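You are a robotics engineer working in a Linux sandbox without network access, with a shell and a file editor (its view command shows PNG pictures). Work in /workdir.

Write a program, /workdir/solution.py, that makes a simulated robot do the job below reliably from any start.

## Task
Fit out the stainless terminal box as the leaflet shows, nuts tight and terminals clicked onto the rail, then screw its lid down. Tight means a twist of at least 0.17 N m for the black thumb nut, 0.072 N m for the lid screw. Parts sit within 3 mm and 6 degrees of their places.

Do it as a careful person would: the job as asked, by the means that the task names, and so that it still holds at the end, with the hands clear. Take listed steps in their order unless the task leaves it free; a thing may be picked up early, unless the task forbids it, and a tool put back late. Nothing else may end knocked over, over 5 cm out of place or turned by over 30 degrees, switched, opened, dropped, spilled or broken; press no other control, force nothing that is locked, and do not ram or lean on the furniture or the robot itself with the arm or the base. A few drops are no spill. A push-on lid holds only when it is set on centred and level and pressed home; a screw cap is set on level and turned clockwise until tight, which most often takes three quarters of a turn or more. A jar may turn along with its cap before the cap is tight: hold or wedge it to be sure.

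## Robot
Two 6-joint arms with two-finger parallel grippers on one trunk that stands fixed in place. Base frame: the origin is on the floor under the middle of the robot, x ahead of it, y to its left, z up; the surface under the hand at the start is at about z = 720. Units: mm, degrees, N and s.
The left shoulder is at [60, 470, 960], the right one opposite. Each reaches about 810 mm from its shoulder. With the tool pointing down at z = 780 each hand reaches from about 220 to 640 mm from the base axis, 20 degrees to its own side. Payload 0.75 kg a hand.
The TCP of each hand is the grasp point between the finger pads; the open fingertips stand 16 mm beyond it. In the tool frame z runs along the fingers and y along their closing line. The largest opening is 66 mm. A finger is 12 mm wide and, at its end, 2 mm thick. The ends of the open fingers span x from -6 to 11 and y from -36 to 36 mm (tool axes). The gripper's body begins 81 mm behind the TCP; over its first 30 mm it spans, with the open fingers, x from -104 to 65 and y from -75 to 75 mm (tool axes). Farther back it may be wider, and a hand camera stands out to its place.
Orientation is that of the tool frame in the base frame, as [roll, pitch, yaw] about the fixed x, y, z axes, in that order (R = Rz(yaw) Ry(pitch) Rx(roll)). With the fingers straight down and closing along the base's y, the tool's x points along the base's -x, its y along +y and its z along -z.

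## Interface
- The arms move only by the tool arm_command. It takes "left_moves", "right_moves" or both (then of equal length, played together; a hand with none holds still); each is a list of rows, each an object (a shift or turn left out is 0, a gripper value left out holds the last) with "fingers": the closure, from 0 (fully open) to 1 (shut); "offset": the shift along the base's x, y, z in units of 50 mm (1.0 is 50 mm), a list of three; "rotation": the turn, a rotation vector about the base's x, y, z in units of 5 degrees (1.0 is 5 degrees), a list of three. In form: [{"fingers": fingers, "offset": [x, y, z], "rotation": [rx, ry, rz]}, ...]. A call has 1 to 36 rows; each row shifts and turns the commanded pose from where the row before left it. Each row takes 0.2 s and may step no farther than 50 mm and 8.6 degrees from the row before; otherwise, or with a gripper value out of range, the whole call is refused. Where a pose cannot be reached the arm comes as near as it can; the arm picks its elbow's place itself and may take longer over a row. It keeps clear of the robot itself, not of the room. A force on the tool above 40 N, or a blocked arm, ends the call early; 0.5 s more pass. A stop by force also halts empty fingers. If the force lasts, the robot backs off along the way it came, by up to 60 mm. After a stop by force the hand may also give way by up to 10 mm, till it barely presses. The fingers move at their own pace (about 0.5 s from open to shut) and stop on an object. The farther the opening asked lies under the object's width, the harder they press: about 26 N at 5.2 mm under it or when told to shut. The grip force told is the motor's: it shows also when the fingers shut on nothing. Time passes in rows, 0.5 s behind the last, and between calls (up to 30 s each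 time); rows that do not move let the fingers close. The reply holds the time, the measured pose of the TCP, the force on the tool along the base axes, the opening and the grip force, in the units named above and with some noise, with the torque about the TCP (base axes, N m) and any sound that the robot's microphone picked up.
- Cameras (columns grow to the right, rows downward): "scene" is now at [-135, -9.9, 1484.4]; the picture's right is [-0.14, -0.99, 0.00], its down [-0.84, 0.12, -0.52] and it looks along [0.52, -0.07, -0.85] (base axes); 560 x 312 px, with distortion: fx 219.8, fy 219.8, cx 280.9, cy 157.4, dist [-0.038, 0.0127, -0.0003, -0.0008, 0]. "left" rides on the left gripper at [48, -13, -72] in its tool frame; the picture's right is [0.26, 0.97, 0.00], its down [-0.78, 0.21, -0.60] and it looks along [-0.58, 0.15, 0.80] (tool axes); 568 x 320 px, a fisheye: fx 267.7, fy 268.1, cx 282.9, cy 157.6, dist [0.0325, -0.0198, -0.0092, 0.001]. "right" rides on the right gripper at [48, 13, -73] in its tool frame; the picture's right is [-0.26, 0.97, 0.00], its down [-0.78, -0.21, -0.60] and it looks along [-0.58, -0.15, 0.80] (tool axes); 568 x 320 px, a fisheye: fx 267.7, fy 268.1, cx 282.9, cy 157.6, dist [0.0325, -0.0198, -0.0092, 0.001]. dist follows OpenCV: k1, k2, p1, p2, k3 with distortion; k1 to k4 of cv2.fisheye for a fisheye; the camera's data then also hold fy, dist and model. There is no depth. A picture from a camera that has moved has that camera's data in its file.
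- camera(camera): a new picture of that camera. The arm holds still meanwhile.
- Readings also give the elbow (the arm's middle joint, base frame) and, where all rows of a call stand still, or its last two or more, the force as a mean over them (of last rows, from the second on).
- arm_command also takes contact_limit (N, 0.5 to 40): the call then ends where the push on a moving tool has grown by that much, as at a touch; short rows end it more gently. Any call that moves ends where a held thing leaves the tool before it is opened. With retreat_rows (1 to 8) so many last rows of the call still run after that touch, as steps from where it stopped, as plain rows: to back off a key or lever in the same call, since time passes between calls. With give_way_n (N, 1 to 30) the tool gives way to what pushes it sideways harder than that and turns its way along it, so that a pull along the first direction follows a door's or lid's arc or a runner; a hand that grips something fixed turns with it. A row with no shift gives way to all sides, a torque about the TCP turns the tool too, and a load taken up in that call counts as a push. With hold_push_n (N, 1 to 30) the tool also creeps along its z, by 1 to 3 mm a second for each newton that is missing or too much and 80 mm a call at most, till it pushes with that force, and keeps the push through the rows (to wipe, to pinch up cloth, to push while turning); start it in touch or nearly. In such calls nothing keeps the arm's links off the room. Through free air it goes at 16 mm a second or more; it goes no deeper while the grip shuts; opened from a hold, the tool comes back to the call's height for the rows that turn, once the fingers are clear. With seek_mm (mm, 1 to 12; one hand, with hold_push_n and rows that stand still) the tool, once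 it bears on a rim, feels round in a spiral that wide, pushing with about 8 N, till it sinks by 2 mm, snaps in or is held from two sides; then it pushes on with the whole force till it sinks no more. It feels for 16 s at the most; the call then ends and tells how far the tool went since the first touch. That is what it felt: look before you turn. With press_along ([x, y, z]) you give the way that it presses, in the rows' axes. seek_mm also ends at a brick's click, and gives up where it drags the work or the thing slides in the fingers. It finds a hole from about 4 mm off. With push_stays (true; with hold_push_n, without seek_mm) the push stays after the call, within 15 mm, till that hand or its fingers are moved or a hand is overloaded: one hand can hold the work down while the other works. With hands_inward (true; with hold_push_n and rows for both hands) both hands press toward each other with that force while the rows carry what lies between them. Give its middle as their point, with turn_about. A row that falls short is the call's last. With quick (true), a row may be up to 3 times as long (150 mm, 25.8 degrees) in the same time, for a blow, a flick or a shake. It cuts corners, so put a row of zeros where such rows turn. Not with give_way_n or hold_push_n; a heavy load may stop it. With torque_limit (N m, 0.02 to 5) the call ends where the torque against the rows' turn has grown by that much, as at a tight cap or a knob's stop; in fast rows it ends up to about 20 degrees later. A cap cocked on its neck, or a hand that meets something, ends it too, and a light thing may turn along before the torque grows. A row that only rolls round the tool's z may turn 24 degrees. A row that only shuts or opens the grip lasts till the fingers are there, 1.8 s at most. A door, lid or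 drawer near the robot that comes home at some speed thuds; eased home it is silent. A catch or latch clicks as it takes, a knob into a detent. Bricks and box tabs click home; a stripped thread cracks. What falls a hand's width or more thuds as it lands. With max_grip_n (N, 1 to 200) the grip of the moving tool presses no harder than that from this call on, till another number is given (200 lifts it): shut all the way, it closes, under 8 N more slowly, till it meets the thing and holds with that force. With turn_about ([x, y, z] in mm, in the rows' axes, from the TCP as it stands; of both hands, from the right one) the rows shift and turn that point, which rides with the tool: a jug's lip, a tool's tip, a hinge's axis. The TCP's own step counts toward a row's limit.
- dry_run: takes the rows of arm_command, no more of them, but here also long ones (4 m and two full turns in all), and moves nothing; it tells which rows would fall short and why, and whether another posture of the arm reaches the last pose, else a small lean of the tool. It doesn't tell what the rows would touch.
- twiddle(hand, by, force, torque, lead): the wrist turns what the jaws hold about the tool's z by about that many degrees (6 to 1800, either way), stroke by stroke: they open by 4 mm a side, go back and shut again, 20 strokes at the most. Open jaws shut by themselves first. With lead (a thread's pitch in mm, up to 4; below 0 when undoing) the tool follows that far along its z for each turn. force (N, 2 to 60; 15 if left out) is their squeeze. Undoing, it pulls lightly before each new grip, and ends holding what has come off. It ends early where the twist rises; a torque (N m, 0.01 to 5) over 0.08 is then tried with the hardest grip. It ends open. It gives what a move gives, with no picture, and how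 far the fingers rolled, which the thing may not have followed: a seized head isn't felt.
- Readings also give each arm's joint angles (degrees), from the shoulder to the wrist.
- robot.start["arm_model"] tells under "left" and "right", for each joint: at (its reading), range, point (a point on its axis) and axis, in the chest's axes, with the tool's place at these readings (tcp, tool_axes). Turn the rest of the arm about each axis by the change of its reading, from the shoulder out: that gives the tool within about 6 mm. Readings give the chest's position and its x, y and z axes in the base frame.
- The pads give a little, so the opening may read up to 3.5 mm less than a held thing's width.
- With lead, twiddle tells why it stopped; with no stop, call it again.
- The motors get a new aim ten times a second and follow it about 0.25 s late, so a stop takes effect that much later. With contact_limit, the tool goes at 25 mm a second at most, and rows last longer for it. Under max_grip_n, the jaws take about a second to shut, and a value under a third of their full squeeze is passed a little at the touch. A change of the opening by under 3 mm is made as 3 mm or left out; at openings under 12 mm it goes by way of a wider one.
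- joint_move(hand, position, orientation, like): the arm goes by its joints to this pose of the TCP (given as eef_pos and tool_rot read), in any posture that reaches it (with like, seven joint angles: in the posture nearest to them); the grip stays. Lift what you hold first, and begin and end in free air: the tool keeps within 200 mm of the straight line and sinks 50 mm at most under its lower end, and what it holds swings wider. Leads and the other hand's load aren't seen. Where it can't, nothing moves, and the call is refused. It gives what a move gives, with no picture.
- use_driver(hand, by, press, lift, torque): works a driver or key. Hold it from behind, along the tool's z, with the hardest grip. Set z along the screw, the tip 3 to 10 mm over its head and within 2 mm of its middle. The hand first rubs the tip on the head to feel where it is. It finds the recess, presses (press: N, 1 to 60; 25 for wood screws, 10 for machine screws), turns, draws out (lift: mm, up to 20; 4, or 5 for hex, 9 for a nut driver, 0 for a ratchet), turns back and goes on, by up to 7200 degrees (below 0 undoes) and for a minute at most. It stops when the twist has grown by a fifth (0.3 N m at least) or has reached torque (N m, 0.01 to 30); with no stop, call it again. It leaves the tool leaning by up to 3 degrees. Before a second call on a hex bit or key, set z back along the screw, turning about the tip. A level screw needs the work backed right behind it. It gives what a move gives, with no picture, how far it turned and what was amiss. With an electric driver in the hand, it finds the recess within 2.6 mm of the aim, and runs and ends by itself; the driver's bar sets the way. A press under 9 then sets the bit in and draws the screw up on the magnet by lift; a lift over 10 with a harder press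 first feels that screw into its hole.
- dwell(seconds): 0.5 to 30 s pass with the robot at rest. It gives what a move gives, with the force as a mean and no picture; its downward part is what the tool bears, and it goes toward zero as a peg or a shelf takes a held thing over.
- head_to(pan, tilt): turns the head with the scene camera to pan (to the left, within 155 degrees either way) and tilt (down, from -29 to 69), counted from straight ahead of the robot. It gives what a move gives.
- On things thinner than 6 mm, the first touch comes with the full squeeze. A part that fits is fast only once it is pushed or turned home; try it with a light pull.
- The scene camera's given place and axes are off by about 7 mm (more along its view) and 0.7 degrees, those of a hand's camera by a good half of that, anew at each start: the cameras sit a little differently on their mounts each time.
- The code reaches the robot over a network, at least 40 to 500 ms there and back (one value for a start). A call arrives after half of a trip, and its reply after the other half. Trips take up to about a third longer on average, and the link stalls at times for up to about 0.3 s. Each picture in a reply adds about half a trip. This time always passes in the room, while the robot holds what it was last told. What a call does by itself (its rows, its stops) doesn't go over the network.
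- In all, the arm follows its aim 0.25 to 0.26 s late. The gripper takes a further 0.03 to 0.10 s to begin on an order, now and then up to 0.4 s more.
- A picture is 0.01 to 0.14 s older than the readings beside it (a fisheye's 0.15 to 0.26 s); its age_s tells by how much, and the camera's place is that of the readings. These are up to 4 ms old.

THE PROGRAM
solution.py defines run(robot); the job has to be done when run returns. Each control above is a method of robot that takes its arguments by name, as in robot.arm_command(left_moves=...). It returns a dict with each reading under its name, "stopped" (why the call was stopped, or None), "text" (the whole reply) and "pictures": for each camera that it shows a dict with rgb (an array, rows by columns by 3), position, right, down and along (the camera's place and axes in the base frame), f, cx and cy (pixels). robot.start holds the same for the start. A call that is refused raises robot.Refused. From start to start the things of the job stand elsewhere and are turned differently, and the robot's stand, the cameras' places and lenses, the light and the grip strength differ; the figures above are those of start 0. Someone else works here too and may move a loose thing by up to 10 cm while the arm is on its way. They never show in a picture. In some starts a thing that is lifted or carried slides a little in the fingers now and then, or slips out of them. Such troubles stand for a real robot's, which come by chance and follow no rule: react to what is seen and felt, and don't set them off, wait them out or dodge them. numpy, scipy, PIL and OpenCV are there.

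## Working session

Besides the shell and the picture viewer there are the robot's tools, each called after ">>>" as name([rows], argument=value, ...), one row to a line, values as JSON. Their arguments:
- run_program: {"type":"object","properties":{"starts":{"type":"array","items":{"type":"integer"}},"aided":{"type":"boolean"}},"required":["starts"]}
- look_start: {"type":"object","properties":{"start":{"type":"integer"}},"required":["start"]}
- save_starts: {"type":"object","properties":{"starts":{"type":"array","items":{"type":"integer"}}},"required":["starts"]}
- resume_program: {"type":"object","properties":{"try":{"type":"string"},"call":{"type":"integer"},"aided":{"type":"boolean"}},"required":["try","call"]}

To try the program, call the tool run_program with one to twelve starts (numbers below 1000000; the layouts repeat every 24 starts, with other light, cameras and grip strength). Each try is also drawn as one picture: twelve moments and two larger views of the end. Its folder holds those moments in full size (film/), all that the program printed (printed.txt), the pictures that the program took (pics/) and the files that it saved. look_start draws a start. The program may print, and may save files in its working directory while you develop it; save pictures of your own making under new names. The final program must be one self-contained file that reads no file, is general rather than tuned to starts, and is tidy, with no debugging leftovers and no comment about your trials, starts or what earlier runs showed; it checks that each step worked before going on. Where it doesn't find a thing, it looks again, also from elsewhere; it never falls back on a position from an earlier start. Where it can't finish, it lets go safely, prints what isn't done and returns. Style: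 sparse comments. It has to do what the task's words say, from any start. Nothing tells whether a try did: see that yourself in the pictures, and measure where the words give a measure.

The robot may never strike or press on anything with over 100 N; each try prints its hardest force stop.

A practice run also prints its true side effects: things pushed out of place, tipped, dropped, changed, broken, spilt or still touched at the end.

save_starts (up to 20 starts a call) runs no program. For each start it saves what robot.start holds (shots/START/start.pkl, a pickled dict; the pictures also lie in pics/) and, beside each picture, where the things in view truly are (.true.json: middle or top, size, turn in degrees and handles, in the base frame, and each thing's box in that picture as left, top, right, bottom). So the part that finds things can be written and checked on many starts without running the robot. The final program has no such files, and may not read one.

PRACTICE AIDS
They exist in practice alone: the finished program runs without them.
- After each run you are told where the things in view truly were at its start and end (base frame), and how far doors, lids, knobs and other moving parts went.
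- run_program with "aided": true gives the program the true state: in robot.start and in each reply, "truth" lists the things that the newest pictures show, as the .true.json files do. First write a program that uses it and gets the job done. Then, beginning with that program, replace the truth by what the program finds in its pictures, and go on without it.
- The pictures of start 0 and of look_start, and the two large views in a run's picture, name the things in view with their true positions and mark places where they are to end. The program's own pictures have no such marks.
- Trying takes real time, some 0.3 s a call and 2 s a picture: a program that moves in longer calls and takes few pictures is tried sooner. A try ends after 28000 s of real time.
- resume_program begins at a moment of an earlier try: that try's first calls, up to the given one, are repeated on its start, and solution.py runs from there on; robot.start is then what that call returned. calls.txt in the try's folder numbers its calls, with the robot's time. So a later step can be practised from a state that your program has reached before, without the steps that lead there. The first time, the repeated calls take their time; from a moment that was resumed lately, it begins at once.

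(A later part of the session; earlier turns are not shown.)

```bash
cd /workdir && cat src/g_scene.py src/h_plan.py
```

```text
# ---------------------------------------------------------------- the bench and all that is on it

class Bench:
    """What is known of the work: keeps the things' poses up with the pictures."""

    def __init__(self, robot):
        self.robot, self.belief = robot, Belief()
        self.world = Frame(self.belief)
        self.arms = [Arm(robot, self.belief, self.world, side) for side in ("right", "left")]

        def make(kind, colour, count=1):
            return [Thing(self.belief, kind, colour) for _ in range(count)]

        (self.box,), (self.leaflet,) = make(BOX, "steel"), make(LEAFLET, "pale")
        (self.plate,), (self.rail,), (self.lid,) = make(PLATE, "orange"), make(RAIL, "steel"), make(LID, "steel")
        (self.strip,), (self.stand,) = make(STRIP, "pale"), make(STAND, "pale")
        self.terminals = [Thing(self.belief, TERMINAL, colour) for colour in ROW]
        self.nuts, self.entries, self.screws = make(NUT, "black", 2), make(ENTRY, "black", 2), make(SCREW, "steel", 6)
        self.fixtures = [self.box, self.leaflet, self.stand, self.strip]
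        self.parts = [self.plate, self.lid, self.rail] + self.terminals + self.entries + self.nuts + self.screws
        self.things = self.fixtures + self.parts

    def known(self):
        return [t for t in self.things if t.parent is not None]

    def screens(self, view, thing):
        return view.screens + [(t.model, t) for t in self.known() if t is not thing and view.faces(t)]

    def look(self, arm, first=(), find=False, strict=False):
        """Takes a picture with a hand's camera; tells for each thing in sight whether it was where expected."""
        view = View(arm.picture(), arm.camera, [(finger_model(round(arm.width, 1)), arm.tool)])
        view.q, view.arm = arm.q, arm
        return self.study(view, first, find, strict)

    def study(self, view, first=(), find=False, strict=False):
        self.view = view
        fingers, tool = view.screens[0]
        if view.arm.held is None and view.arm.width > 25:
            track(view, tool, fingers, [], 0.6)
        if strict:
            return {t: track(view, t, t.model, self.screens(view, t), 0.6, budget=60000, keep=8) for t in first}
        things = [t for t in self.known() if t is not self.leaflet and view.faces(t) and view.distance(t.middle()) < 420 + t.model.radius]
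        seen = {}
        for thing in sorted(things, key=lambda t: (first.index(t) if t in first else len(first), view.distance(t.middle()) / t.model.radius))[:None if find else 8]:
            seen[thing] = self.follow(view, thing)
        if find:
            self.discover(view)
        return seen

    def follow(self, view, thing):
        loose = thing.parent is self.world and thing in self.parts
        screens = self.screens(view, thing)
        if loose:
            thing.loosen(spread(0.1, 0.1, 0, 0, 0, 3 / thing.model.radius))
        elif thing in (self.strip, self.stand):
            thing.loosen(spread(0.7, 0.7, 0.2, 0, 0, 0.3))
        found = track(view, thing, thing.model, screens, 0.42 if thing.colour == "steel" else 0.55)
        if loose:
            score = self.likeness(view, thing)
            if score is not None and score < (0.45 if found else 0.6):
                thing.forget()
                return False
            if found:
                self.inspect(view, thing)
        return found

    def hidden(self, view, but=None):
        masks = [view.silhouette(t.model, t.pose()) for t in self.known() if t is not but and view.faces(t)]
        return view.blind | grow(sum(masks, np.zeros(view.blind.shape)) > 0, 2)

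    def likeness(self, view, thing):
        """How well the thing's colour fills its silhouette; None where much of it is hidden."""
        shape = view.silhouette(thing.model, thing.pose()) > 0.5
        shown = shape & ~view.blind
        for other in self.known():
            if other is not thing and view.faces(other) and view.distance(other.middle()) < view.distance(thing.middle()) + other.model.radius:
                shown &= view.silhouette(other.model, other.pose()) == 0
        if shown.sum() < max(25, 0.6 * shape.sum()) or not view.inside(view.project(thing.middle())):
            return None
        return view.evidence(thing.colour)[shown].mean() + (0.2 if thing.colour == "steel" else 0)

    def shade(self, view, model, T):
        shape = ~grow(view.silhouette(model, T) < 0.5, 1) & ~view.blind
        return np.percentile(view.tones[0][..., 2][shape], 65) if shape.any() else 0.0

    def inspect(self, view, thing):
        """Gathers what the outline does not tell: grey or white, and which end is which."""
        if thing.colour in ("grey", "white"):
            thing.shades.append(self.shade(view, thing.model, thing.pose()))
        if thing.kind.spot:
            point, channel = thing.kind.spot
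            U = view.project(apply(thing.pose(), [point, apply(spin(z=180), point)]))
            if view.inside(U).all() and not view.blind[tuple(U.round().astype(int).T[::-1])].any():
                here, there = (cv2.getRectSubPix(view.tones[0][..., channel].copy(), (3, 3), tuple(u)).min() for u in U)
                thing.votes += (there - here) * 300 / view.distance(thing.middle())
                if thing.votes < 0:
                    thing.local, thing.votes = thing.local @ spin(z=180), -thing.votes

    def on_mat(self, view):
        mask = np.zeros(view.blind.shape, np.uint8)
        if view.tones[1].any():
            cv2.fillConvexPoly(mask, cv2.convexHull(cv2.findNonZero(view.tones[1].astype(np.uint8))), 1)
        return mask > 0

    def discover(self, view, among=None, reach=520):
        """Looks for the things whose place is unknown."""
        hidden, mat = self.hidden(view), self.on_mat(view)
        for colour in ("orange", "green", "blue", "red", "steel"):
            evidence = {c: view.evidence(c) for c in ((colour, "black") if colour == "steel" else (colour,))}
            for _ in range(2):
                found = False
                for centre, blob in blobs(evidence[colour] * mat, hidden, 14):
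                    missing = {(t.kind, t.colour): t for t in reversed(among or self.parts) if t.parent is None
                               and (t.colour == colour or colour == "steel" and t.colour in ("grey", "white", "black"))}
                    if missing and view.distance(view.on_level(centre, TABLE)) < reach and (blob & ~hidden).sum() > 0.6 * blob.sum():
                        thing = self.name_blob(view, missing, evidence, hidden, centre, blob)
                        if thing:
                            found, hidden = True, self.hidden(view)
                if not found:
                    break

    def name_blob(self, view, missing, evidence, hidden, centre, blob):
        light = np.percentile(view.tones[0][..., 2][blob], 60)
        scale = view.f[0] / view.distance(view.on_level(centre, TABLE))
        best = (0.0, None, None)
        for kind in dict.fromkeys(k for k, _ in missing):
            size = blob.sum() / (kind.model.radius * scale) ** 2
            dark = kind in (NUT, ENTRY)
            if size < 0.12 or size > 7 or (dark and light > -0.4) or (kind is TERMINAL and light < -0.55 and "steel" in evidence):
                continue
            seeds = [centre]
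            if size > 2.6 and kind.model.radius < 40 or not blob[tuple(centre.round().astype(int)[::-1])]:
                seeds.append(np.array(cv2.minMaxLoc(cv2.distanceTransform(blob.astype(np.uint8), cv2.DIST_L2, 3))[3], float))
            proof = evidence["black" if "black" in evidence and kind in (NUT, ENTRY, TERMINAL) else next(iter(evidence))]
            for seed in seeds:
                score, T = recognise(view, kind, proof, hidden, seed, blob.sum())
                best = max(best, (score + (0.07 if kind is SCREW else 0), T, kind), key=lambda b: b[0])
        score, T, kind = best
        if score < 0.7:
            return None
        options = [t for (k, _), t in missing.items() if k is kind]
        white = kind is TERMINAL and self.shade(view, kind.model, T) > 0.5
        thing = max(options, key=lambda t: (t.colour == "white") == white)
        self.settle(view, thing, T)
        return thing

    def settle(self, view, thing, T):
        """Enters a thing that rests on the table about at T."""
        thing.reset(view.eye, inv(view.eye.pose()) @ T, spread(0, 0))
        thing.attach(self.world, spread(3, 3, 20, 5, 5, 5))
        thing.pin(thing.local, 1e3, 1e3, 0.15, 0.2, 0.2, 1e3)
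        thing.shades = []
        if track(view, thing, thing.model, self.screens(view, thing), 0.4, search=False):
            self.inspect(view, thing)

    def overview(self, picture, widen=1.0):
        """Finds the large things in a picture from the head: the box, its neighbours, then the loose ones."""
        view = View(picture, Frame(self.belief, self.world, camera_pose(picture), spread(5, 0.6)))
        blank = View({**picture, "rgb": cv2.morphologyEx(view.rgb, cv2.MORPH_CLOSE, np.ones((13, 13), np.uint8))}, view.eye)
        areas = [(self.box, (480, 0), -90, (55, 60, 3)), (self.leaflet, (220, 0), 0, (28, 45, 6)),
                 (self.strip, (80, -265), -90, (10, 10, 2)), (self.stand, (0, -385), 0, (10, 10, 2))]
        for thing, place, yaw, size in areas:
            if thing.parent is None and (thing is self.box or self.box.parent):
                x, y = np.add(place, 0 if thing is self.box else self.box.pose()[:2, 3])
                a, b, c = np.multiply(size, widen)
                thing.reset(self.world, shift(x, y, TABLE) @ spin(z=yaw), spread(a, b, 0.1, 0.05, 0.05, c))
                if not track(blank if thing is self.leaflet else view, thing, thing.model, self.screens(view, thing), 0.35, budget=40000):
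                    thing.forget()
                elif thing in (self.strip, self.stand):
                    thing.loosen(spread(6, 6, 0, 0, 0, 2))
        self.discover(view, self.parts[:3], 2000)
        return view


# ---------------------------------------------------------------- room for the hand

def lattice(x0, x1, y0, y1, z0, z1, step=22):
    """Points on the surface of a block."""
    lines = [np.linspace(a, b, int(np.ceil((b - a) / step)) + 1) for a, b in ((x0, x1), (y0, y1), (z0, z1))]
    P = np.stack(np.meshgrid(*lines), -1).reshape(-1, 3)
    return P[((P == (x0, y0, z0)) | (P == (x1, y1, z1))).any(1)]


def hand_points():
    """Points of the shut hand, how each moves as it opens, and its class: tip, finger or body."""
    (blade, _), (root, _) = finger_solids()
    rings = [(1 - f) * blade[:4] + f * blade[4:8] for f in (0, 0.1, 0.2, 0.32, 0.45, 0.6, 0.8, 1)]
    rings = [np.r_[r, (r[[0, 2]] + r[[1, 3]]) / 2] for r in rings]
    finger = np.concatenate(rings + [root[4:], (root[:4] + root[[4, 10, 11, 5]]) / 2])
    grade = (np.arange(len(finger)) >= 30).astype(int)
    body = np.concatenate([lattice(-28, 16, -75, 75, -98, -76), lattice(38, 66, -28, 28, -92, -62, 30),
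                           lattice(-113, -65, -21, 21, -140, -95, 24), lattice(-62, 30, -30, 30, -190, -100, 46)])
    return (np.r_[finger, finger * (1, -1, 1), body], np.repeat([0.5, -0.5, 0], [len(finger), len(finger), len(body)]),
            np.r_[grade, grade, np.full(len(body), 2)])


def bench_top(box, step, margin):
    """A grid of points on the bench, to which the box is bolted."""
    x, y = np.meshgrid(np.arange(BENCH[0] + margin, BENCH[1] - margin, step), np.arange(BENCH[2] + margin, BENCH[3] - margin, step))
    return apply(box, np.c_[x.ravel(), y.ravel(), 0 * x.ravel()])


class Terrain:
    """Heights of all that stands on the bench, widened by several margins."""

    CORNER, SIZE, RADII = np.array([-60, -850]), np.array([1000, 1600]), (2, 5, 10, 18, 30, 55)
    POINTS, SLIDE, CLASS = hand_points()
    STAND = [block(-60, 182, -600, 600, TABLE, 835)] + [cylinder(60, 470 * a, 95, TABLE, 1000) for a in SIGNS]
    # for tips, fingers and body: which widening, and how far above it
    TIGHT, ROOMY, WIDE = ((0, 1, 2), (-1, 1, 5)), ((1, 2, 3), (-1, 4, 14)), ((3, 3, 4), (18, 18, 22))

    def __init__(self, things, box):
        self.box = box.pose()
        shapes = [(apply(t.pose(), s.points), t.kind.margin) for t in things for s in t.model.solids]
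        self.maps = np.zeros((len(self.RADII), *self.SIZE), np.uint8)
        for P, margin in sorted(shapes + [(s.points, 0) for s in self.STAND], key=lambda s: s[0][:, 2].max()):
            outline = cv2.convexHull((P[:, :2] - self.CORNER)[:, ::-1].round().astype(np.int32))
            top = int(np.clip(P[:, 2].max() - TABLE + 0.5, 0, 255))
            for heights, radius in zip(self.maps, self.RADII):
                cv2.fillConvexPoly(heights, outline, top)
                cv2.polylines(heights, [outline], True, top, 2 * (radius + margin))

    def above(self, P, level):
        cell = np.clip((P[..., :2] - self.CORNER + 0.5).astype(np.int32), 0, self.SIZE - 1)
        return P[..., 2] - TABLE - self.maps[level, cell[..., 0], cell[..., 1]]

    def free(self, arm, q, opening, *margins):
        """For each set of margins, which postures leave the hand and forearm that much room."""
        T = arm.poses(q).astype(np.float32)
        P = self.POINTS.astype(np.float32) @ np.swapaxes(T[:, :3, :3], 1, 2) + T[:, None, :3, 3]
        P += (np.reshape(opening, (-1, 1)) * self.SLIDE).astype(np.float32)[..., None] * T[:, None, :3, 1]
        joints = chain(q + arm.joints.offset)[2]
        forearm = apply(arm.base.pose(), np.linspace(joints[:, 2], joints[:, 3], 8, axis=1))
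        clear = (self.above(forearm, 5) > 45).all(1)
        return [clear & (self.above(P, np.take(levels, self.CLASS)) > np.take(heights, self.CLASS)).all(1) for levels, heights in margins]

    def passable(self, arm, path, margins):
        path = np.asarray(path)
        if not np.isfinite(path).all() or not self.free(arm, path, max(arm.width, arm.opening), margins)[0].all():
            return False
        if arm.held is None or margins is not self.WIDE:
            return True
        T = arm.poses(path) @ arm.held.local
        P = np.r_[arm.held.model.corners, arm.held.model.P[::4]]
        return (self.above(P @ np.swapaxes(T[:, :3, :3], 1, 2) + T[:, None, :3, 3], 3) > 18).all()

    def rate(self, arm, tools, opening, lean_cost=0.7):
        """How awkward each tool pose is for the arm; inf where it cannot be taken."""
        shape, tools = tools.shape[:-2], tools.reshape(-1, 4, 4)
        cost = np.full(len(tools), np.inf)
        k = np.flatnonzero((np.abs(tools[:, 2, 1]) < 0.2) & (tools[:, 2, 2] < -0.5))
        q = arm.solve(tools[k])
        ok = within_range(q)
        k, q = k[ok], q[ok]
        tight, roomy = self.free(arm, q, np.broadcast_to(opening, shape).ravel()[k], self.TIGHT, self.ROOMY)
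        lean = np.degrees(np.arcsin(tools[k, 2, 0])) / 30
        cost[k] = np.where(tight, 3.0 * ~roomy + strain(q) + lean_cost * lean ** 2 * np.where(lean < 0, 1.6, 1), np.inf)
        return cost.reshape(shape)

    def spots(self, kind, count=9):
        """Free places on the table, spread out, where a part may be set down."""
        room = ndimage.distance_transform_edt(self.maps[0, ::5, ::5] == 0) * 5
        least = np.sort(np.ptp(kind.model.corners, axis=0))[1] / 2 + 14
        P = bench_top(self.box, 10, 50)[:, :2].astype(int)
        P = P[(P[:, 0] > 230) & (P[:, 0] < 620)]
        room = room[tuple(((P - self.CORNER) // 5).T)]
        worth = np.where(room > least, np.minimum(room - least, 50) - 0.12 * np.abs(P[:, 1]) - 0.1 * np.abs(P[:, 0] - 300), -np.inf)
        found = []
        while len(found) < count and np.isfinite(worth.max()):
            found.append(P[worth.argmax()])
            worth[np.linalg.norm(P - found[-1], axis=1) < 65] = -np.inf
        return found

    def stages(self, kind):
        """Poses in which the part could wait on the table."""
        rests = kind.rests[:2 if kind is TERMINAL else 1]
        poses = [shift(x, y, TABLE) @ spin(z=yaw) @ rest for x, y in self.spots(kind) for rest in rests
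                 for yaw in range(0, 360, 15 if kind.mass > 0.05 else 30)]
        outline = np.r_[kind.model.corners, kind.model.P[::3]]
        return np.array([T for T in poses if (self.above(apply(T, outline) * (1, 1, 0), 2) == -TABLE).all()]).reshape(-1, 4, 4)


def strain(q):
    """Grows as a posture nears the joints' limits, a straight elbow or a straight wrist."""
    return (np.maximum(JOINT_LOW + (10, 10, 16, 25, 14, 25) - q, 0) + np.maximum(q - JOINT_HIGH + (10, 6, 10, 25, 8, 25), 0)) @ (0.1, 0.2, 0.13, 0.08, 0.12, 0.08)


def eased(a, b, pace=1.0):
    """Joint path from a to b, one posture for each row."""
    T = forward(np.linspace(a, b, 5))
    length = sum(np.linalg.norm(gap(v, u).reshape(2, 3), axis=1) for u, v in zip(T, T[1:]))
    n = int((length / (40, 7)).max() / pace) + 2
    speed = np.minimum(np.minimum(np.arange(n), np.arange(n)[::-1]) * 0.6 + 0.4, 1)
    return a + np.outer(np.cumsum(speed) / speed.sum(), b - a)


def ladder(arm, q):
    """Postures that lift the hand from q, straight up as far as the arm's reach lets it."""
    rungs, T = [q], arm.poses(q)
    for height in (20, 45, 75, 110, 150, 200, 260):
        U = shift(z=height) @ T
        wrist = U[:3, 3] - HAND * U[:3, 2] - arm.base.pose()[:3, 3]
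        U[:2, 3] -= unit(wrist[:2]) * max(0, np.hypot(*wrist[:2]) - np.sqrt(max(601 ** 2 - wrist[2] ** 2, 0)))
        r = arm.solve(U)
        rungs.append(r if within_range(r, 4) and np.abs(r - rungs[-1]).max() < 35 else rungs[-1] - (0, 5, 0, 0, 0, 0))
    return rungs + [np.r_[q[0], arm.home[1:5], q[5]]]


def route(terrain, arm, goal):
    """A joint path that rises, crosses over everything with room to spare and comes down."""
    ends = [ladder(arm, q) for q in (arm.q, goal)]
    usable = []
    for rungs in ends:
        usable.append([])
        for i, q in enumerate(rungs):
            if i > 2 and not terrain.passable(arm, np.linspace(rungs[i - 1], q, 6)[1:], Terrain.TIGHT):
                break
            if terrain.passable(arm, [q], Terrain.WIDE):
                usable[-1].append(i)
    up, down = ends
    for i, j in sorted(((i, j) for i in usable[0] for j in usable[1]), key=lambda p: p[0] ** 1.5 + p[1] ** 1.5):
        across = eased(up[i], down[j], 0.7 if arm.load > 0.1 else 1)
        if terrain.passable(arm, np.r_[[up[i]], eased(up[i], down[j], 0.3)], Terrain.WIDE):
            return climb(up[:i + 1]) + list(across) + climb(down[j::-1])
    raise Trouble("no free way for the arm")


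def climb(rungs):
    return [q for a, b in zip(rungs, rungs[1:]) for q in np.linspace(a, b, 3)[1:]]


# ---------------------------------------------------------------- which hand takes a part, how, and where to

REGRASP = 5.0


class Move:
    """One carry: the arm, its grasp, the twin under which the part is taken, and where it goes."""

    def __init__(self, cost, arm, grasp, twin, place, final):
        self.cost, self.arm, self.grasp, self.twin, self.place, self.final = cost, arm, grasp, twin, place, final


def skew_grasps(terrain, arms, thing):
    """The handiest grasps from any side, good enough to bring a small part into the open."""
    T, corners = thing.pose(), thing.model.corners - thing.model.middle
    up = T[2, :3]
    found, height = [], np.ptp(corners @ up)
    for yaw in range(0, 180, 5):
        y = T[:3, :3].T @ turn((0, 0, yaw)) @ EY
        width, skew = 2 * np.abs(corners @ y).max(), np.degrees(np.arccos(min(1, np.abs(y).max())))
        for aside, level in ((0, -0.2), (0, 0.1), (-0.25, 0.1), (0.25, 0.1)) if width < 60 else ():
            point = thing.model.middle + level * height * up + aside * thing.model.radius * np.cross(y, up)
            found += grip(point, y, width, 8 + skew / 5 + 8 * abs(aside) + 5 * level, final=False, leans=range(-55, 60, 5), down=-up)
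    cost = rating(terrain, arms, T[None], found).reshape(len(arms), -1).min(0)
    return [found[i] for i in np.argsort(cost)[:60]]


def rating(terrain, arms, poses, grasps, lean_cost=0.7, spare=11):
    """Cost of holding a part in each pose (rows) with each arm and grasp (columns)."""
    tools, opening = np.array([g.tool for g in grasps]), np.array([min(g.opening, g.width + spare) for g in grasps])
    extra = np.array([g.cost / 2 for g in grasps])
    return np.concatenate([terrain.rate(a, poses[:, None] @ tools, opening, lean_cost) + extra for a in arms], 1).astype(np.float32)


def plan(terrain, arms, thing, goals, spare, stroke=0):
    """The first of the cheapest series of carries that brings a part to one of the goal poses."""
    kind, grasps, here = thing.kind, thing.kind.grasps, thing.pose()
    starts, ends = rating(terrain, arms, here @ np.array(kind.twins), grasps), rating(terrain, arms, np.array(goals), grasps, 2.5, spare)
    ends[:, np.tile([not g.final for g in grasps], len(arms))] = np.inf
    ends = np.mean([np.roll(ends, i, 0) for i in range(stroke + 1)], 0)
    total, stages = starts.min(0) + ends, np.zeros((0, 4, 4))
    if not total.min() < REGRASP:
        stages = terrain.stages(kind)
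        held = rating(terrain, arms, stages, grasps)
        left = (held + ends.min(0)).min(1, initial=np.inf) + REGRASP
        for _ in range(2):
            left = np.minimum(left, (held + (held + left[:, None]).min(0, initial=np.inf)).min(1, initial=np.inf) + REGRASP)
        left += np.linalg.norm(stages[:, :2, 3] - here[:2, 3], axis=1) / 400
        total = np.r_[total, starts.min(0) + held + left[:, None]]
        if not np.isfinite(total.min()) and kind.model.radius < 40 and len(stages):
            grasps, spots = skew_grasps(terrain, arms, thing), terrain.spots(kind)
            stages = np.array([shift(*p) @ spin(z=yaw) @ shift(*-thing.middle()[:2]) @ here for p in spots for yaw in range(0, 360, 30)])
            starts, far = rating(terrain, arms, here[None], grasps), np.repeat(np.arange(len(spots)) / 3, 12)
            total = np.r_[np.full((len(goals), starts.size), np.inf), starts + rating(terrain, arms, stages, grasps) + far[:, None] + 4 * REGRASP]
    place, column = np.unravel_index(total.argmin(), total.shape)
    final = place < len(goals)
    return Move(total[place, column], arms[column // len(grasps)], grasps[column % len(grasps)], kind.twins[starts[:, column].argmin()],
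                place if final else stages[place - len(goals)], final)


def best_stroke(terrain, arms, T, grasps, opening):
    """Arm, grasp and falling yaws of the best clockwise stroke about the upright axis of T."""
    yaws, options = np.arange(0, -360, -6), []
    frames = np.array([T @ spin(z=a) for a in yaws])
    for arm in arms:
        for grasp in grasps:
            tools = frames @ grasp.tool
            cost, q = terrain.rate(arm, tools, opening), arm.solve(tools)
            cost[~(np.abs(q - np.roll(q, 1, 0)).max(1) < 20)] = np.inf
            for n in (30, 24, 20, 16, 12, 10, 8, 6, 4):
                mean = np.mean([np.roll(cost, -i) for i in range(n + 1)], 0) / 2 + 25 / n
                options.append((mean.min(), arm, grasp, yaws[mean.argmin()] - 6 * np.arange(n + 1)))
    return min(options, key=lambda o: o[0])
```

```bash
cd /workdir && cat src/i_hand.py src/j_job.py harness.py exp.py
```

```text
# ---------------------------------------------------------------- looking round, taking and setting down

class Handler(Bench):
    """Moves the hands over the bench."""

    def __init__(self, robot):
        super().__init__(robot)
        self.random = np.random.default_rng(0)
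        self.lenses = {a: View(robot.start["pictures"][a.side], a.camera, [(finger_model(66.0), a.tool)]) for a in self.arms}
        self.open_area = {a: ~grow(view.blind, 9) & view.inside(view.grid, 16) for a, view in self.lenses.items()}

    def terrain(self, but=None):
        return Terrain([t for t in self.known() if t is not but and all(t is not a.held for a in self.arms)], self.box)

    def go(self, arm, q, rest=2):
        """Takes an arm to a posture in free air, with the other one parked."""
        terrain = self.terrain()
        for other in self.arms:
            if other is not arm and np.abs(other.q - other.home).max() > 8:
                other.follow(route(terrain, other, other.home))
        arm.follow(route(terrain, arm, q), rest)
        if not arm.anchored:
            arm.anchor()

    def begin(self):
        """Parks the arms and finds the box, first with the head, then with each hand."""
        for arm in self.arms:
            arm.follow(list(eased(arm.q, arm.q - (0, 9, 0, 0, 0, 0))) + list(eased(arm.q - (0, 9, 0, 0, 0, 0), arm.home)), 1, learn=False)
            arm.anchor()
        for pan, tilt, widen in ((0, 52, 1), (-10, 58, 1.3), (10, 46, 1.6), (0, 60, 2)):
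            self.robot.head_to(pan=pan, tilt=tilt)
            self.overview(self.robot.camera(camera="scene")["pictures"]["scene"], widen)
            if all(t.parent for t in self.fixtures):
                break
        else:
            raise Trouble("the box and its neighbours are not to be seen")
        for arm in self.arms[::-1]:
            self.calibrate(arm)

    def calibrate(self, arm):
        """Views the box from several sides, which tells how the arm's readings are off."""
        points, taken = apply(self.box.pose(), BOX.model.corners[:48:2]), []
        for _ in range(7):
            _, q, _ = self.vantage([arm], points, 430 if not taken else 380, taken, height=275 if not taken else 0, occlusion=False)
            self.go(arm, q)
            taken.append(q)
            if self.look(arm, [self.box], strict=True).get(self.box):
                arm.sightings += 1
            if arm.sightings == 3:
                return
        raise Trouble(f"the {arm.side} camera does not make out the box")

    def vantage(self, arms, points, reach, taken=(), height=0, occlusion=True):
        """An arm and posture from which the camera sees many of the points, and which ones."""
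        terrain, n, options = self.terrain(), 2500, []
        for arm in arms:
            angles = self.random.uniform((-180, -30, -14), (180, 50, 14), (n, 3))
            R = Rotation.from_euler("ZYX", angles, degrees=True).as_matrix() @ turn((0, 180, 0))
            mark = arm.camera.local[:3, 3] + np.outer(self.random.uniform(0.6, 0.9, n) * reach, (-0.33, 0, 0.94))
            T = np.tile(np.eye(4), (n, 1, 1))
            T[:, :3, :3], T[:, :3, 3] = R, points[self.random.integers(len(points), size=n)] - np.einsum("nij,nj->ni", R, mark)
            q = arm.solve(T)
            q = q[within_range(q) & (T[:, 2, 3] > TABLE + height)]
            q = q[strain(q) < 1.5]
            q = q[terrain.free(arm, q, 66, Terrain.WIDE)[0]][:400]
            eyes, lens = arm.poses(q) @ arm.camera.local, self.lenses[arm]
            Q = (points - eyes[:, None, :3, 3]) @ eyes[:, :3, :3]
            U = np.clip(lens.pixels(Q), 0, lens.size - 1).astype(int)
            far = np.linalg.norm(Q, axis=2)
            seen = self.open_area[arm][U[..., 1], U[..., 0]] & (far < reach) & (eyes[:, None, 2, 3] - points[:, 2] > 0.55 * far)
            worth = 1 / (1 + (np.abs(q - arm.q) * (2, 2, 2, 1, 1, 1)).max(1, initial=0) / 300)
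            for old in taken:
                worth *= np.minimum(0.2 + np.abs(q - old).max(1, initial=0) / 70, 1)
            for i in np.argsort(-worth * seen.sum(1))[:10]:
                for t in (self.box, self.leaflet, self.stand) if occlusion else ():
                    I = inv(t.pose())
                    seen[i] &= t.model.entry(apply(I, eyes[i, :3, 3]), (points - eyes[i, :3, 3]) @ I[:3, :3].T) > 0.99
                options.append((worth[i] * seen[i].sum(), arm, q[i], seen[i]))
        if not options:
            raise Trouble("no place to look from")
        return max(options, key=lambda o: o[0])[1:]

    def search(self, done, reach, near=None):
        """Looks over the bench, or round a place on it, until done() holds."""
        points = bench_top(self.box.pose(), 24, 8)
        points = points[(points[:, 0] > 180) & (self.terrain().above(points, 0) > -2)] + (0, 0, 3)
        weight = apply(inv(self.box.pose()), points)[:, 0] > -290
        points = points[weight if near is None else np.linalg.norm(points[:, :2] - near[:2], axis=1) < 140]
        for _ in range(30):
            if done() or len(points) < 3:
                break
            arm, q, seen = self.vantage(self.arms, points, reach)
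            if seen.sum() < 3:
                break
            arm.opening = 66
            self.go(arm, q)
            self.look(arm, find=True)
            points = points[~seen]
        return done()

    def hover(self, terrain, arm, T, distance):
        """A posture short of a tool pose from which the way to it is straight and free."""
        for slant in (1, 0.5, 0):
            away = unit(EZ * (1 - slant) - slant * T[:3, 2])
            path = arm.solve(np.array([pose(away * d) @ T for d in np.linspace(8, distance, 6)]))
            if within_range(path, 4).all() and terrain.passable(arm, path, Terrain.TIGHT):
                return path[-1]
        return ladder(arm, arm.solve(T))[2]

    def pick(self, thing, move):
        arm, grasp, terrain = move.arm, move.grasp, self.terrain(thing)
        thing.local = thing.local @ move.twin
        planned = thing.pose() @ grasp.tool
        arm.opening = grasp.opening
        q = self.hover(terrain, arm, planned, 50)
        arm.opening = 66 if terrain.free(arm, q[None], 66, Terrain.ROOMY)[0][0] else grasp.opening
        self.go(arm, q)
        if not self.look(arm, [thing], find=True).get(thing):
            raise Trouble(f"the {thing} is not where it was")
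        T = thing.pose() @ grasp.tool
        if np.abs(gap(T, planned)).max() > 3 and not np.isfinite(self.terrain(thing).rate(arm, T, grasp.opening)):
            raise Trouble(f"the {thing} needs another grasp")
        arm.jaws(grasp.opening)
        way = arm.pose()[:3, 3] - T[:3, 3]
        arm.line(pose(way * 0.35) @ T)
        arm.settle(pose(way * 0.35) @ T, 1.2, 2, 1.5)
        arm.line(T, 8)
        arm.settle(T, *((0.7, 0.6) if thing.kind is SCREW else (1.2, 1.2)), 1.5, tries=3)
        before = thing.within(arm.tool)
        arm.jaws(0)
        if not grasp.width - (5 if grasp.square else 25) < arm.width < grasp.width + 3 or arm.width < 1:
            arm.jaws(min(66, grasp.opening + 4))
            arm.line(pose(way) @ T, learn=False)
            thing.loosen(spread(4, 4, 0, 0, 0, 10))
            raise Trouble(f"the fingers missed the {thing}")
        self.take(arm, thing, grasp, before)
        arm.line(shift(z=12) @ arm.pose(), learn=False)

    def take(self, arm, thing, grasp, before):
        """The fingers have centred and squared the part along their closing line."""
        thing.attach(arm.tool, spread(0.5, 10, 0.5, 10, 1.5, 10))
        thing.local = before
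        if grasp.square:
            thing.pin(inv(grasp.tool), 1e3, 0.4, 1e3, 1.5, 1e3, 1.0)
        arm.held, arm.grasp, arm.load, arm.holding_width = thing, grasp, thing.kind.mass, arm.width

    def recheck(self, arm, *others):
        """Finds how the held part lies in the fingers now, since it may have slid."""
        thing = arm.held
        if arm.width < arm.holding_width - 3 and arm.width < 0.5 * arm.grasp.width:
            raise Trouble(f"the {thing} has left the fingers")
        for slide, twist in ((1.0, 2.5), (4, 10)):
            thing.loosen(spread(slide, 0.1, slide, twist / 3, twist, twist / 6))
            if self.look(arm, [*others, thing]).get(thing):
                return True
        return False

    def let_go(self, arm, parent, opening):
        thing = arm.held
        thing.attach(parent, spread(0, 0))
        arm.held, arm.load = None, 0.0
        arm.jaws(opening)

    def back_off(self, arm, thing, distance=50):
        arm.line(arm.poses(self.hover(self.terrain(thing), arm, arm.pose(), distance)), learn=False, rest=1)

    def set_down(self, arm, place):
        """Leaves the held part on the table."""
        thing, terrain = arm.held, self.terrain()

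        def tool():
            for local in (thing.local, inv(arm.grasp.tool)):
                T = place @ inv(local)
                T[2, 3] += TABLE - apply(T @ thing.local, thing.model.corners)[:, 2].min()
                if np.isfinite(terrain.rate(arm, shift(z=1) @ T, arm.grasp.opening)):
                    break
            return T

        self.go(arm, arm.solve(shift(z=30) @ tool()))
        self.recheck(arm)
        T = tool()
        arm.line(shift(z=5) @ T)
        arm.settle(shift(z=5) @ T, 2.5, 2, 1.5)
        for _ in range(3):
            arm.line(shift(z=-2) @ T, learn=False)
            if arm.pose()[2, 3] < T[2, 3] + 1:
                break
        self.let_go(arm, self.world, arm.grasp.opening)
        thing.loosen(spread(2, 2, 20, 30, 30, 4 if arm.grasp.square else 15))
        thing.pin(thing.kind.nearest_rest(thing.local), 1e3, 1e3, 0.15, 0.2, 0.2, 1e3)
        self.back_off(arm, thing)

    def fetch(self, choices, goals, spare=11, stroke=0):
        """Gets one of some like parts into a hand that can bring it to a goal pose."""
        for _ in range(6):
            known = [t for t in choices if t.parent is self.world]
            moves = [(plan(self.terrain(t), self.arms, t, goals(), spare, stroke), t) for t in known]
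            move, thing = min(moves, key=lambda m: m[0].cost, default=(None, choices[0]))
            if move is None or not np.isfinite(move.cost):
                raise Trouble(f"no {thing} within reach")
            self.pick(thing, move)
            if move.final:
                return move
            self.set_down(move.arm, move.place)
            choices = [thing]
        raise Trouble(f"no good grasp on the {thing}")


# ---------------------------------------------------------------- fitting the parts

class Seat:
    """Where a part belongs in a frame; it is let go at `release` and first meets its mate `entry` above that."""

    def __init__(self, frame, local, entry, clear, release=np.eye(4)):
        self.frame, self.local, self.entry, self.clear, self.release = frame, local, entry, clear, release

    def pose(self):
        return self.frame.pose() @ self.local @ self.release


class Job(Handler):
    def aim(self, arm, seat, height=0.0, aside=np.zeros(6)):
        return nudge(shift(z=height) @ seat.pose() @ arm.twin, aside) @ inv(arm.held.local)

    def height(self, thing, seat):
        return thing.pose()[2, 3] - seat.pose()[2, 3]

    def offer(self, choices, seat, spare=11, stroke=0):
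        """Brings a part to just above where it meets its mate."""
        twins = choices[0].kind.twins
        move = self.fetch(choices, lambda: [seat.pose() @ twin for twin in twins], spare, stroke)
        arm = move.arm
        arm.twin = twins[move.place]
        self.go(arm, arm.solve(self.aim(arm, seat, seat.clear)))
        self.recheck(arm, self.box)
        return arm

    def line_up(self, arm, seat, tolerance=0.3):
        thing = arm.held
        angle = np.clip(20 / thing.model.radius, 0.15, 1.0)
        for margin in (5, 3):
            arm.line(self.aim(arm, seat, seat.entry + margin), 10)
            arm.settle(self.aim(arm, seat, seat.entry + margin), tolerance, 1.5, (3 * angle, 3 * angle, angle), thing.local[:3, 3])
            if margin == 5:
                self.recheck(arm, self.box)

    def wiggle(self, arm, seat, radius, press, turns=3):
        """Presses lightly and circles, so that a part on the rim of its hole drops in."""
        thing = arm.held
        height, f = self.height(thing, seat), np.linspace(0, 1, 8 * turns + 1)[1:]
        r, a = radius * np.minimum(1.2 * f, 9 - 9 * f), 2 * np.pi * turns * f
        yaw = np.degrees(r / thing.model.radius) * np.sin(1.6 * a) * (thing.model.radius > 40)
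        path = [self.aim(arm, seat, height, d) for d in np.c_[r * np.cos(a), r * np.sin(a), np.zeros((len(f), 3)), yaw]]
        arm.follow(arm.solve(np.array(path)), push=-press * EZ)

    def lower(self, arm, seat, to, step=5):
        """Goes down by steps, and tells whether the part got so far."""
        thing = arm.held
        for _ in range(20):
            before = self.height(thing, seat)
            if before < to + 0.7:
                return True
            goal = max(to - 1.5, before - step)
            arm.line(self.aim(arm, seat, goal), learn=False)
            if before - self.height(thing, seat) < 0.25 * (before - goal):
                break
        return self.height(thing, seat) < to + 0.7

    def insert(self, arm, seat, depth=3.0):
        """Gets the held part past the rim of its mate."""
        for _ in range(3):
            self.line_up(arm, seat)
            for radius in (2.5, 4.5, None):
                if self.lower(arm, seat, seat.entry - depth):
                    return
                if radius:
                    self.wiggle(arm, seat, radius, 2.0)
        raise Trouble(f"the {arm.held} does not go in")

    def leave(self, arm, seat, opening):
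        thing = arm.held
        self.let_go(arm, seat.frame, opening)
        thing.loosen(spread(1, 1, 20, 10, 10, 2))
        thing.pin(seat.local @ arm.twin, 0.7, 0.7, 1.5, 1, 1, 0.7)
        thing.fitted = True
        self.back_off(arm, thing)
        return thing
"""Development only: logging, overlays, saved states, watchdog."""
import os,sys,time,threading,pickle,io,traceback
import numpy as np, cv2
import job, dev
from job import *
T0=time.time(); LOG=None; R=None
def say(*a):
    LOG.write(f"{R.n} {R.t:.0f} "+' '.join(str(x) for x in a)+'\n'); LOG.flush()
def f1(v,n=1): return '['+' '.join(f'{x:.{n}f}' for x in np.ravel(v))+']'
class Spy:
    def __init__(s,robot,n=0): s.r=robot; s.start=robot.start; s.Refused=robot.Refused; s.n=n; s.t=0; s.rec=[]; s.pics=0; s.side=None
    def __getattr__(s,name):
        fn=getattr(s.r,name)
        def call(**k):
            if time.time()-T0>s.limit: raise SystemExit('time limit')
            s.n+=1
            try: o=fn(**k)
            except s.Refused as e: say('REFUSED',name,str(e)[:200]); raise
            s.t=o.get('time',s.t); s.pics+=name=='camera'
            if name=='camera' and o.get('truth'):
                tr=o['truth']['things'] if isinstance(o['truth'],dict) else o['truth']
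                tr=[u for u in tr if u['foot_top_z'][0]>721 and 'driver' not in u['name']]
                if tr: say('  TRUE',' | '.join(f"{u['name'][-9:]} {f1(u['centre'],0)} y{u['yaw']:.0f} t{u['tilt']}" for u in tr))
            if name!='camera':
                t=o.get('text','')
                extra=[l for l in t.split('\n') if l and not any(l.startswith(p) for p in ('time','left_','right_','chest','head','left joints','right joints')) and 'joints allow' not in l]
                if extra or o.get('stopped'): say('  TEXT',name,o.get('stopped'),' / '.join(extra)[:400])
            return o
        return call
SHARED={id(v):k for k,v in vars(job).items() if isinstance(v,Kind)}
SHARED.update({id(v.model):k+'.model' for k,v in vars(job).items() if isinstance(v,Kind)})
def dumps(b):
    f=io.BytesIO(); p=pickle.Pickler(f); p.persistent_id=lambda o:'robot' if o is b.robot else 'none' if o is getattr(b,'view',0) else SHARED.get(id(o)); 
    for v in b.lenses.values():
        for k in ('grid','blind'): v.__dict__.pop(k,None)
        v.image=v.rgb=v.source=None
    p.dump(b); return f.getvalue()
def loads(data,robot):
    u=pickle.Unpickler(io.BytesIO(data)); u.persistent_load=lambda k:robot if k=='robot' else None if k=='none' else eval(k,vars(job)); return u.load()
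def save(b,tag=''):
    open(f'state_{R.n}.pkl','wb').write(dumps(b)); say('STATE',R.n,tag)
def wrap_method(cls,name,after=None,before=None):
    fn=getattr(cls,name)
    def w(self,*a,**k):
        if before: before(self,*a,**k)
        try: r=fn(self,*a,**k)
        except Trouble as e:
            if not getattr(e,'told',0): say('TROUBLE in',name,':',e); e.told=1
            raise
        if after: after(r,self,*a,**k)
        return r
    setattr(cls,name,w)
def lean(T): return f'{np.degrees(np.arcsin(T[2,0])):.0f}'
DUMPS=[0]
def install():
    study=Bench.study
    def st(b,view,first=(),find=False,strict=False):
        t=time.process_time(); data=dumps(b); was={id(u) for u in b.known()}; dev.tracks()
        r=study(b,view,first,find,strict)
        new=[f'+{u}{f1(u.middle(),0)}' for u in b.known() if id(u) not in was]+[f'-{u}' for u in b.things if id(u) in was and u.parent is None]
        h=view.arm.held
        say(f'  look {view.arm.side[0]} {time.process_time()-t:.1f}s',dev.tracks()[:200],*new,('inhand '+f1(gap(h.local,inv(view.arm.grasp.tool)))) if h else '')
        cv2.imwrite(f'ov/{R.n:04d}.jpg',dev.draw(view,b),[cv2.IMWRITE_JPEG_QUALITY,80])
        if (ALL or not all(r.get(u) for u in first) or any(x[0]=='-' for x in new)) and DUMPS[0]<(400 if ALL else 40):
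            DUMPS[0]+=1; pickle.dump((data,view.arm.side,view.source,[b.things.index(u) for u in first],find,strict),open(f'ov/{R.n:04d}.pkl','wb'))
        return r
    Bench.study=st
    init=View.__init__
    def vi(s,picture,*a,**k): init(s,picture,*a,**k); s.source=picture if s.rgb is not None and not isinstance(s,dict) else None
    View.__init__=vi
    send=Arm.send
    def sd(a,aims,**k):
        q0=a.q
        try: send(a,aims,**k)
        finally: R.rec.append((R.n,a.side,q0,np.array(aims[-1]),a.q,a.sag(a.q),a.lag.copy(),a.reply[a.side+'_ft_force'],a.reply[a.side+'_torque'],a.width,a.opening,a.load,len(aims)))
    Arm.send=sd
    wrap_method(Arm,'line',lambda r,a,T,*x,**k:say('   line',f1(gap(a.pose(),T))))
    wrap_method(Arm,'settle',lambda r,a,T,*x,**k:say('   settle',r,f1(gap(a.pose(),T))))
    wrap_method(Arm,'jaws',lambda r,a,o,**k:say(f'   jaws {o:.1f} -> {a.width} {a.reply[a.side+"_grip_force"]}N'))
    wrap_method(Handler,'go',lambda r,b,a,q,*x,**k:say('  go',a.side[0],f1(q,0),f1(gap(a.pose(),a.poses(q)))))
    wrap_method(Handler,'pick',before=lambda b,t,m:say(f' PICK {t} {f1(t.middle(),0)} {m.arm.side} cost {m.cost:.1f} lean {lean(t.pose()@m.twin@m.grasp.tool)} w {m.grasp.width:.0f} final {m.final} square {m.grasp.square}'))
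    wrap_method(Handler,'set_down',before=lambda b,a,p:say(f' SET {f1(p[:3,3],0)} lean {lean(p@a.grasp.tool)}'))
    wrap_method(Job,'lower',lambda r,b,a,s,to,*x,**k:say(f'  lower to {to:.1f}: {r} h {b.height(a.held,s):.1f}',f1(gap(a.held.pose(),s.pose()@a.twin))))
    wrap_method(Job,'wiggle',lambda r,b,a,s,*x,**k:say(f'  wiggle {x}: h {b.height(a.held,s):.1f}',f1(gap(a.held.pose(),s.pose()@a.twin))))
    for n in ('fetch','insert','search','calibrate'): wrap_method(Job if n=='insert' else Handler,n)
ALL=False
def main(robot,task,limit=1500,state=None,all_looks=False):
    global LOG,R,ALL
    ALL=all_looks
    t=threading.Timer(limit+200,lambda:os._exit(3)); t.daemon=True; t.start()
    os.makedirs('ov',exist_ok=True); LOG=open('log.txt','w'); R=Spy(robot,int(state.split('_')[-1][:-4]) if state else 0); R.limit=limit
    install(); n=int(os.getcwd().split('start')[-1].split('_')[0]); b=None
    try:
        b=loads(open('/workdir/runs/'+state,'rb').read(),R) if state else Job(R)
        task(b,n)
    except BaseException as e:
        say(traceback.format_exc()[-1500:]); print('ENDED:',repr(e)[:200])
        if b: save(b,'at the end')
    finally:
        t.cancel(); pickle.dump(R.rec,open('rec.pkl','wb')); print(f'calls {R.n} pics {R.pics} robot {R.t:.0f}s real {time.time()-T0:.0f}s cpu {time.process_time():.0f}s')
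from harness import *
import harness
from dev import compare,truth
def opening(b,n,need):
    b.begin(); say('begun',[f1(a.joints.offset) for a in b.arms])
    b.search(lambda:all(t.parent for t in need(b)),380)
    say('missing',[str(u) for u in b.things if u.parent is None],compare(b,truth(n))); save(b,'surveyed')
def feel(arm,tag):
    r=arm.reply; F=np.array(r[arm.side+'_ft_force']); M=np.array(r[arm.side+'_torque']); T,ax,pt=chain(arm.q)
    tau=np.cross(ax,T[:3,3]-pt)@F/1000+ax@M
    say(f'   FEEL {tag} w {arm.width} g {r[arm.side+"_grip_force"]} F',f1(F),'tau',f1(tau,2),'lag',f1(arm.aim-arm.q-arm.sag(arm.q),2),'tip',f1(apply(arm.pose(),TIP)))
def plate(b):
    s=Seat(b.box,shift(z=POST_TOP),9,60,shift(z=13)@spin(x=5))
    m=b.fetch([b.plate],lambda:[s.pose()],5); arm=m.arm; arm.twin=np.eye(4)
    for i in range(3):
        feel(arm,'plate'); b.recheck(arm); arm.line(shift(z=10)@arm.pose(),learn=False,rest=3)
    b.go(arm,arm.solve(b.aim(arm,s,s.clear))); feel(arm,'over'); b.recheck(arm,b.box)
    save(b,'plate offered'); b.insert(arm,s); b.lower(arm,s,-4); b.look(arm,[b.box,b.plate]); b.leave(arm,s,17); b.look(arm,[b.box,b.plate]); save(b,'plate in')
def rail(b,z=PLATE_TOP):
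    s=Seat(b.box,shift(z=z),30-z,45)
    arm=b.offer([b.rail],s); save(b,'rail offered'); b.insert(arm,s); b.lower(arm,s,0); b.leave(arm,s,43); b.look(arm,[b.box,b.rail]); save(b,'rail in')
def around(arm,axis,degrees,step=6):
    T=arm.pose(); n=max(1,int(round(abs(degrees)/step)))
    return arm.solve(np.array([shift(*axis)@spin(z=a)@shift(*-axis)@T for a in np.linspace(0,degrees,n+1)[1:]]))
def start_thread(b,arm,s):
    t=arm.held; axis=s.pose()[:3,3]
    feel(arm,'before'); arm.follow([arm.q],2,push=-3*EZ); feel(arm,'pressed'); b.look(arm,[b.box,t])
    for i in range(2):
        arm.follow(around(arm,axis,-30),1,push=-3*EZ); feel(arm,'turned')
    b.look(arm,[b.box,t]); arm.follow([arm.q],2,push=3*EZ); feel(arm,'pulled'); b.look(arm,[b.box,t]); arm.follow([arm.q],2,push=-3*EZ); feel(arm,'pressed')
    b.let_go(arm,s.frame,arm.grasp.width+8); t.fitted=True; t.loosen(spread(1,2)); b.back_off(arm,t,30); b.look(arm,[b.box,t]); save(b,'started'); return t
def turning(b,t,s,grasps,follow,strokes,limit,grip):
    ter=b.terrain(t); opening=grasps[0].width+8
    def centre(): return shift(*s.pose()[:2,3],t.pose()[2,3] if follow else s.pose()[2,3])
    cost,arm,g,yaws=best_stroke(ter,b.arms,s.pose()@shift(z=0),grasps,opening); R0=pose(R=s.pose()[:3,:3])
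    say('STROKE',arm.side,f'{cost:.1f}',yaws[0],yaws[-1],'lean',lean(g.tool))
    tools=lambda:np.array([centre()@R0@spin(z=a)@g.tool for a in yaws])
    arm.opening=opening; b.go(arm,b.hover(ter,arm,tools()[0],30)); b.look(arm,[b.box,t]); arm.line(tools()[0]); hard=0; total=0
    for k in range(strokes):
        arm.settle(tools()[0],1.2,0.8,2,tries=2); path=arm.solve(tools())
        arm.jaws(0,max_grip_n=grip); feel(arm,f'shut {k}'); lag=0
        step=10 if not hard and k>1 else 4
        for i in range(1,len(path),step):
            arm.follow(path[i:i+step],learn=False); total+=6*len(path[i:i+step]); feel(arm,f'turn {total}'); lag=abs((arm.aim-arm.q)[5])
            if lag>limit or arm.heard('crack'): hard+=1; break
        arm.follow([arm.q],learn=False); arm.jaws(opening)
        back=arm.solve(tools())[:min(i+step,len(path))][::-1]
        arm.follow(back[1::4].tolist()+[back[-1]],1)
        if k%2==0 or hard: t.loosen(spread(.1,.1,1,.1,.1,.1)); b.look(arm,[b.box,t]); say('  HEIGHT',f1(gap(t.pose(),s.pose())[:3]))
        if hard: save(b,'hard'); return arm,tools,g
    save(b,'turned'); return arm,tools,g
def clutch(b,t,arm,tools,opening,grips):
    for grip in grips:
        arm.settle(tools()[0],1.2,0.8,2,tries=2); path=arm.solve(tools()); arm.jaws(0,max_grip_n=grip); feel(arm,f'shut at {grip}')
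        for i in range(1,min(9,len(path)-1),2):
            arm.follow(path[i:i+2],learn=False); feel(arm,f'clutch {i*6+6}')
        arm.follow([arm.q],learn=False); arm.jaws(opening); arm.follow(path[:i+1][::-1],1); b.look(arm,[b.box,t])
    arm.jaws(opening,max_grip_n=200); b.back_off(arm,t); save(b,'clutched')
def nut(b,i,z=RAIL_FLOOR):
    s=Seat(b.box,shift(*STUDS[i],z),30-z,40)
    arm=b.offer([t for t in b.nuts if not t.fitted],s,7,4); save(b,'nut offered'); b.line_up(arm,s); b.lower(arm,s,0,3); t=start_thread(b,arm,s)
    arm,tools,g=turning(b,t,s,low_grip(0,0,18,24),True,24,1.6,12); clutch(b,t,arm,tools,32,(6,12,200))
def lid(b):
    s=Seat(b.box,shift(z=66),7.5,30)
    arm=b.offer([b.lid],s); save(b,'lid offered'); b.insert(arm,s); b.lower(arm,s,-2); b.leave(arm,s,30); b.look(arm,[b.box,b.lid]); save(b,'lid on')
def screw(b,i):
    s=Seat(b.box,shift(*LID_HOLES[i],76.5),10.5,28,shift(z=7))
    arm=b.offer([t for t in b.screws if not t.fitted],s,11,4); save(b,'screw offered'); b.insert(arm,s,2); b.lower(arm,s,0,3); t=start_thread(b,arm,s)
    s=Seat(b.box,s.local,0,0)
    arm,tools,g=turning(b,t,s,low_grip(0,0,.8,8),False,24,1.0,200); clutch(b,t,arm,tools,16,(12,200,200))
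def terminal(b,i,z=22):
    s=Seat(b.box,shift(-52+13*i,0,z),5,40)
    arm=b.offer([t for t in b.terminals if not t.fitted and t.colour==ROW[i]],s); save(b,'terminal offered'); b.line_up(arm,s); b.lower(arm,s,0,3); feel(arm,'on rail'); b.look(arm,[b.box,arm.held]); q=arm.q
    for f in (4,8,12,16,20,25,30):
        arm.follow([q],1,push=-f*EZ); feel(arm,f'press {f}')
        if arm.heard('click'): break
    b.recheck(arm,b.box); arm.follow([arm.q]*2,1,push=[-5*EZ,0*EZ]); feel(arm,'eased'); b.leave(arm,s,59); b.look(arm,[b.box]); save(b,'terminal in')
def first(b,n):
    if n==3: opening(b,n,lambda b:b.parts[:-2]); plate(b); rail(b); nut(b,1)
    if n==6: PLATE.grasps=grip((0,39.8,9),EY,12,leans=range(-45,50,5)); opening(b,n,lambda b:b.parts[:-2]); plate(b); rail(b); terminal(b,0)
    if n==4: SCREW.grasps=[g for g in SCREW.grasps if g.tool[2,0]<0.1 or g.tool[2,0]>.9]; opening(b,n,lambda b:b.parts[:-2]); lid(b); screw(b,1)
    if n==10: opening(b,n,lambda b:b.parts[:-2]); lid(b); screw(b,0)
    if n==11: opening(b,n,lambda b:b.parts[:-2]); rail(b,9); nut(b,1,10.5)
    if n==8: opening(b,n,lambda b:b.parts[:-2]); rail(b,9); terminal(b,0,19); terminal(b,1,19)
```

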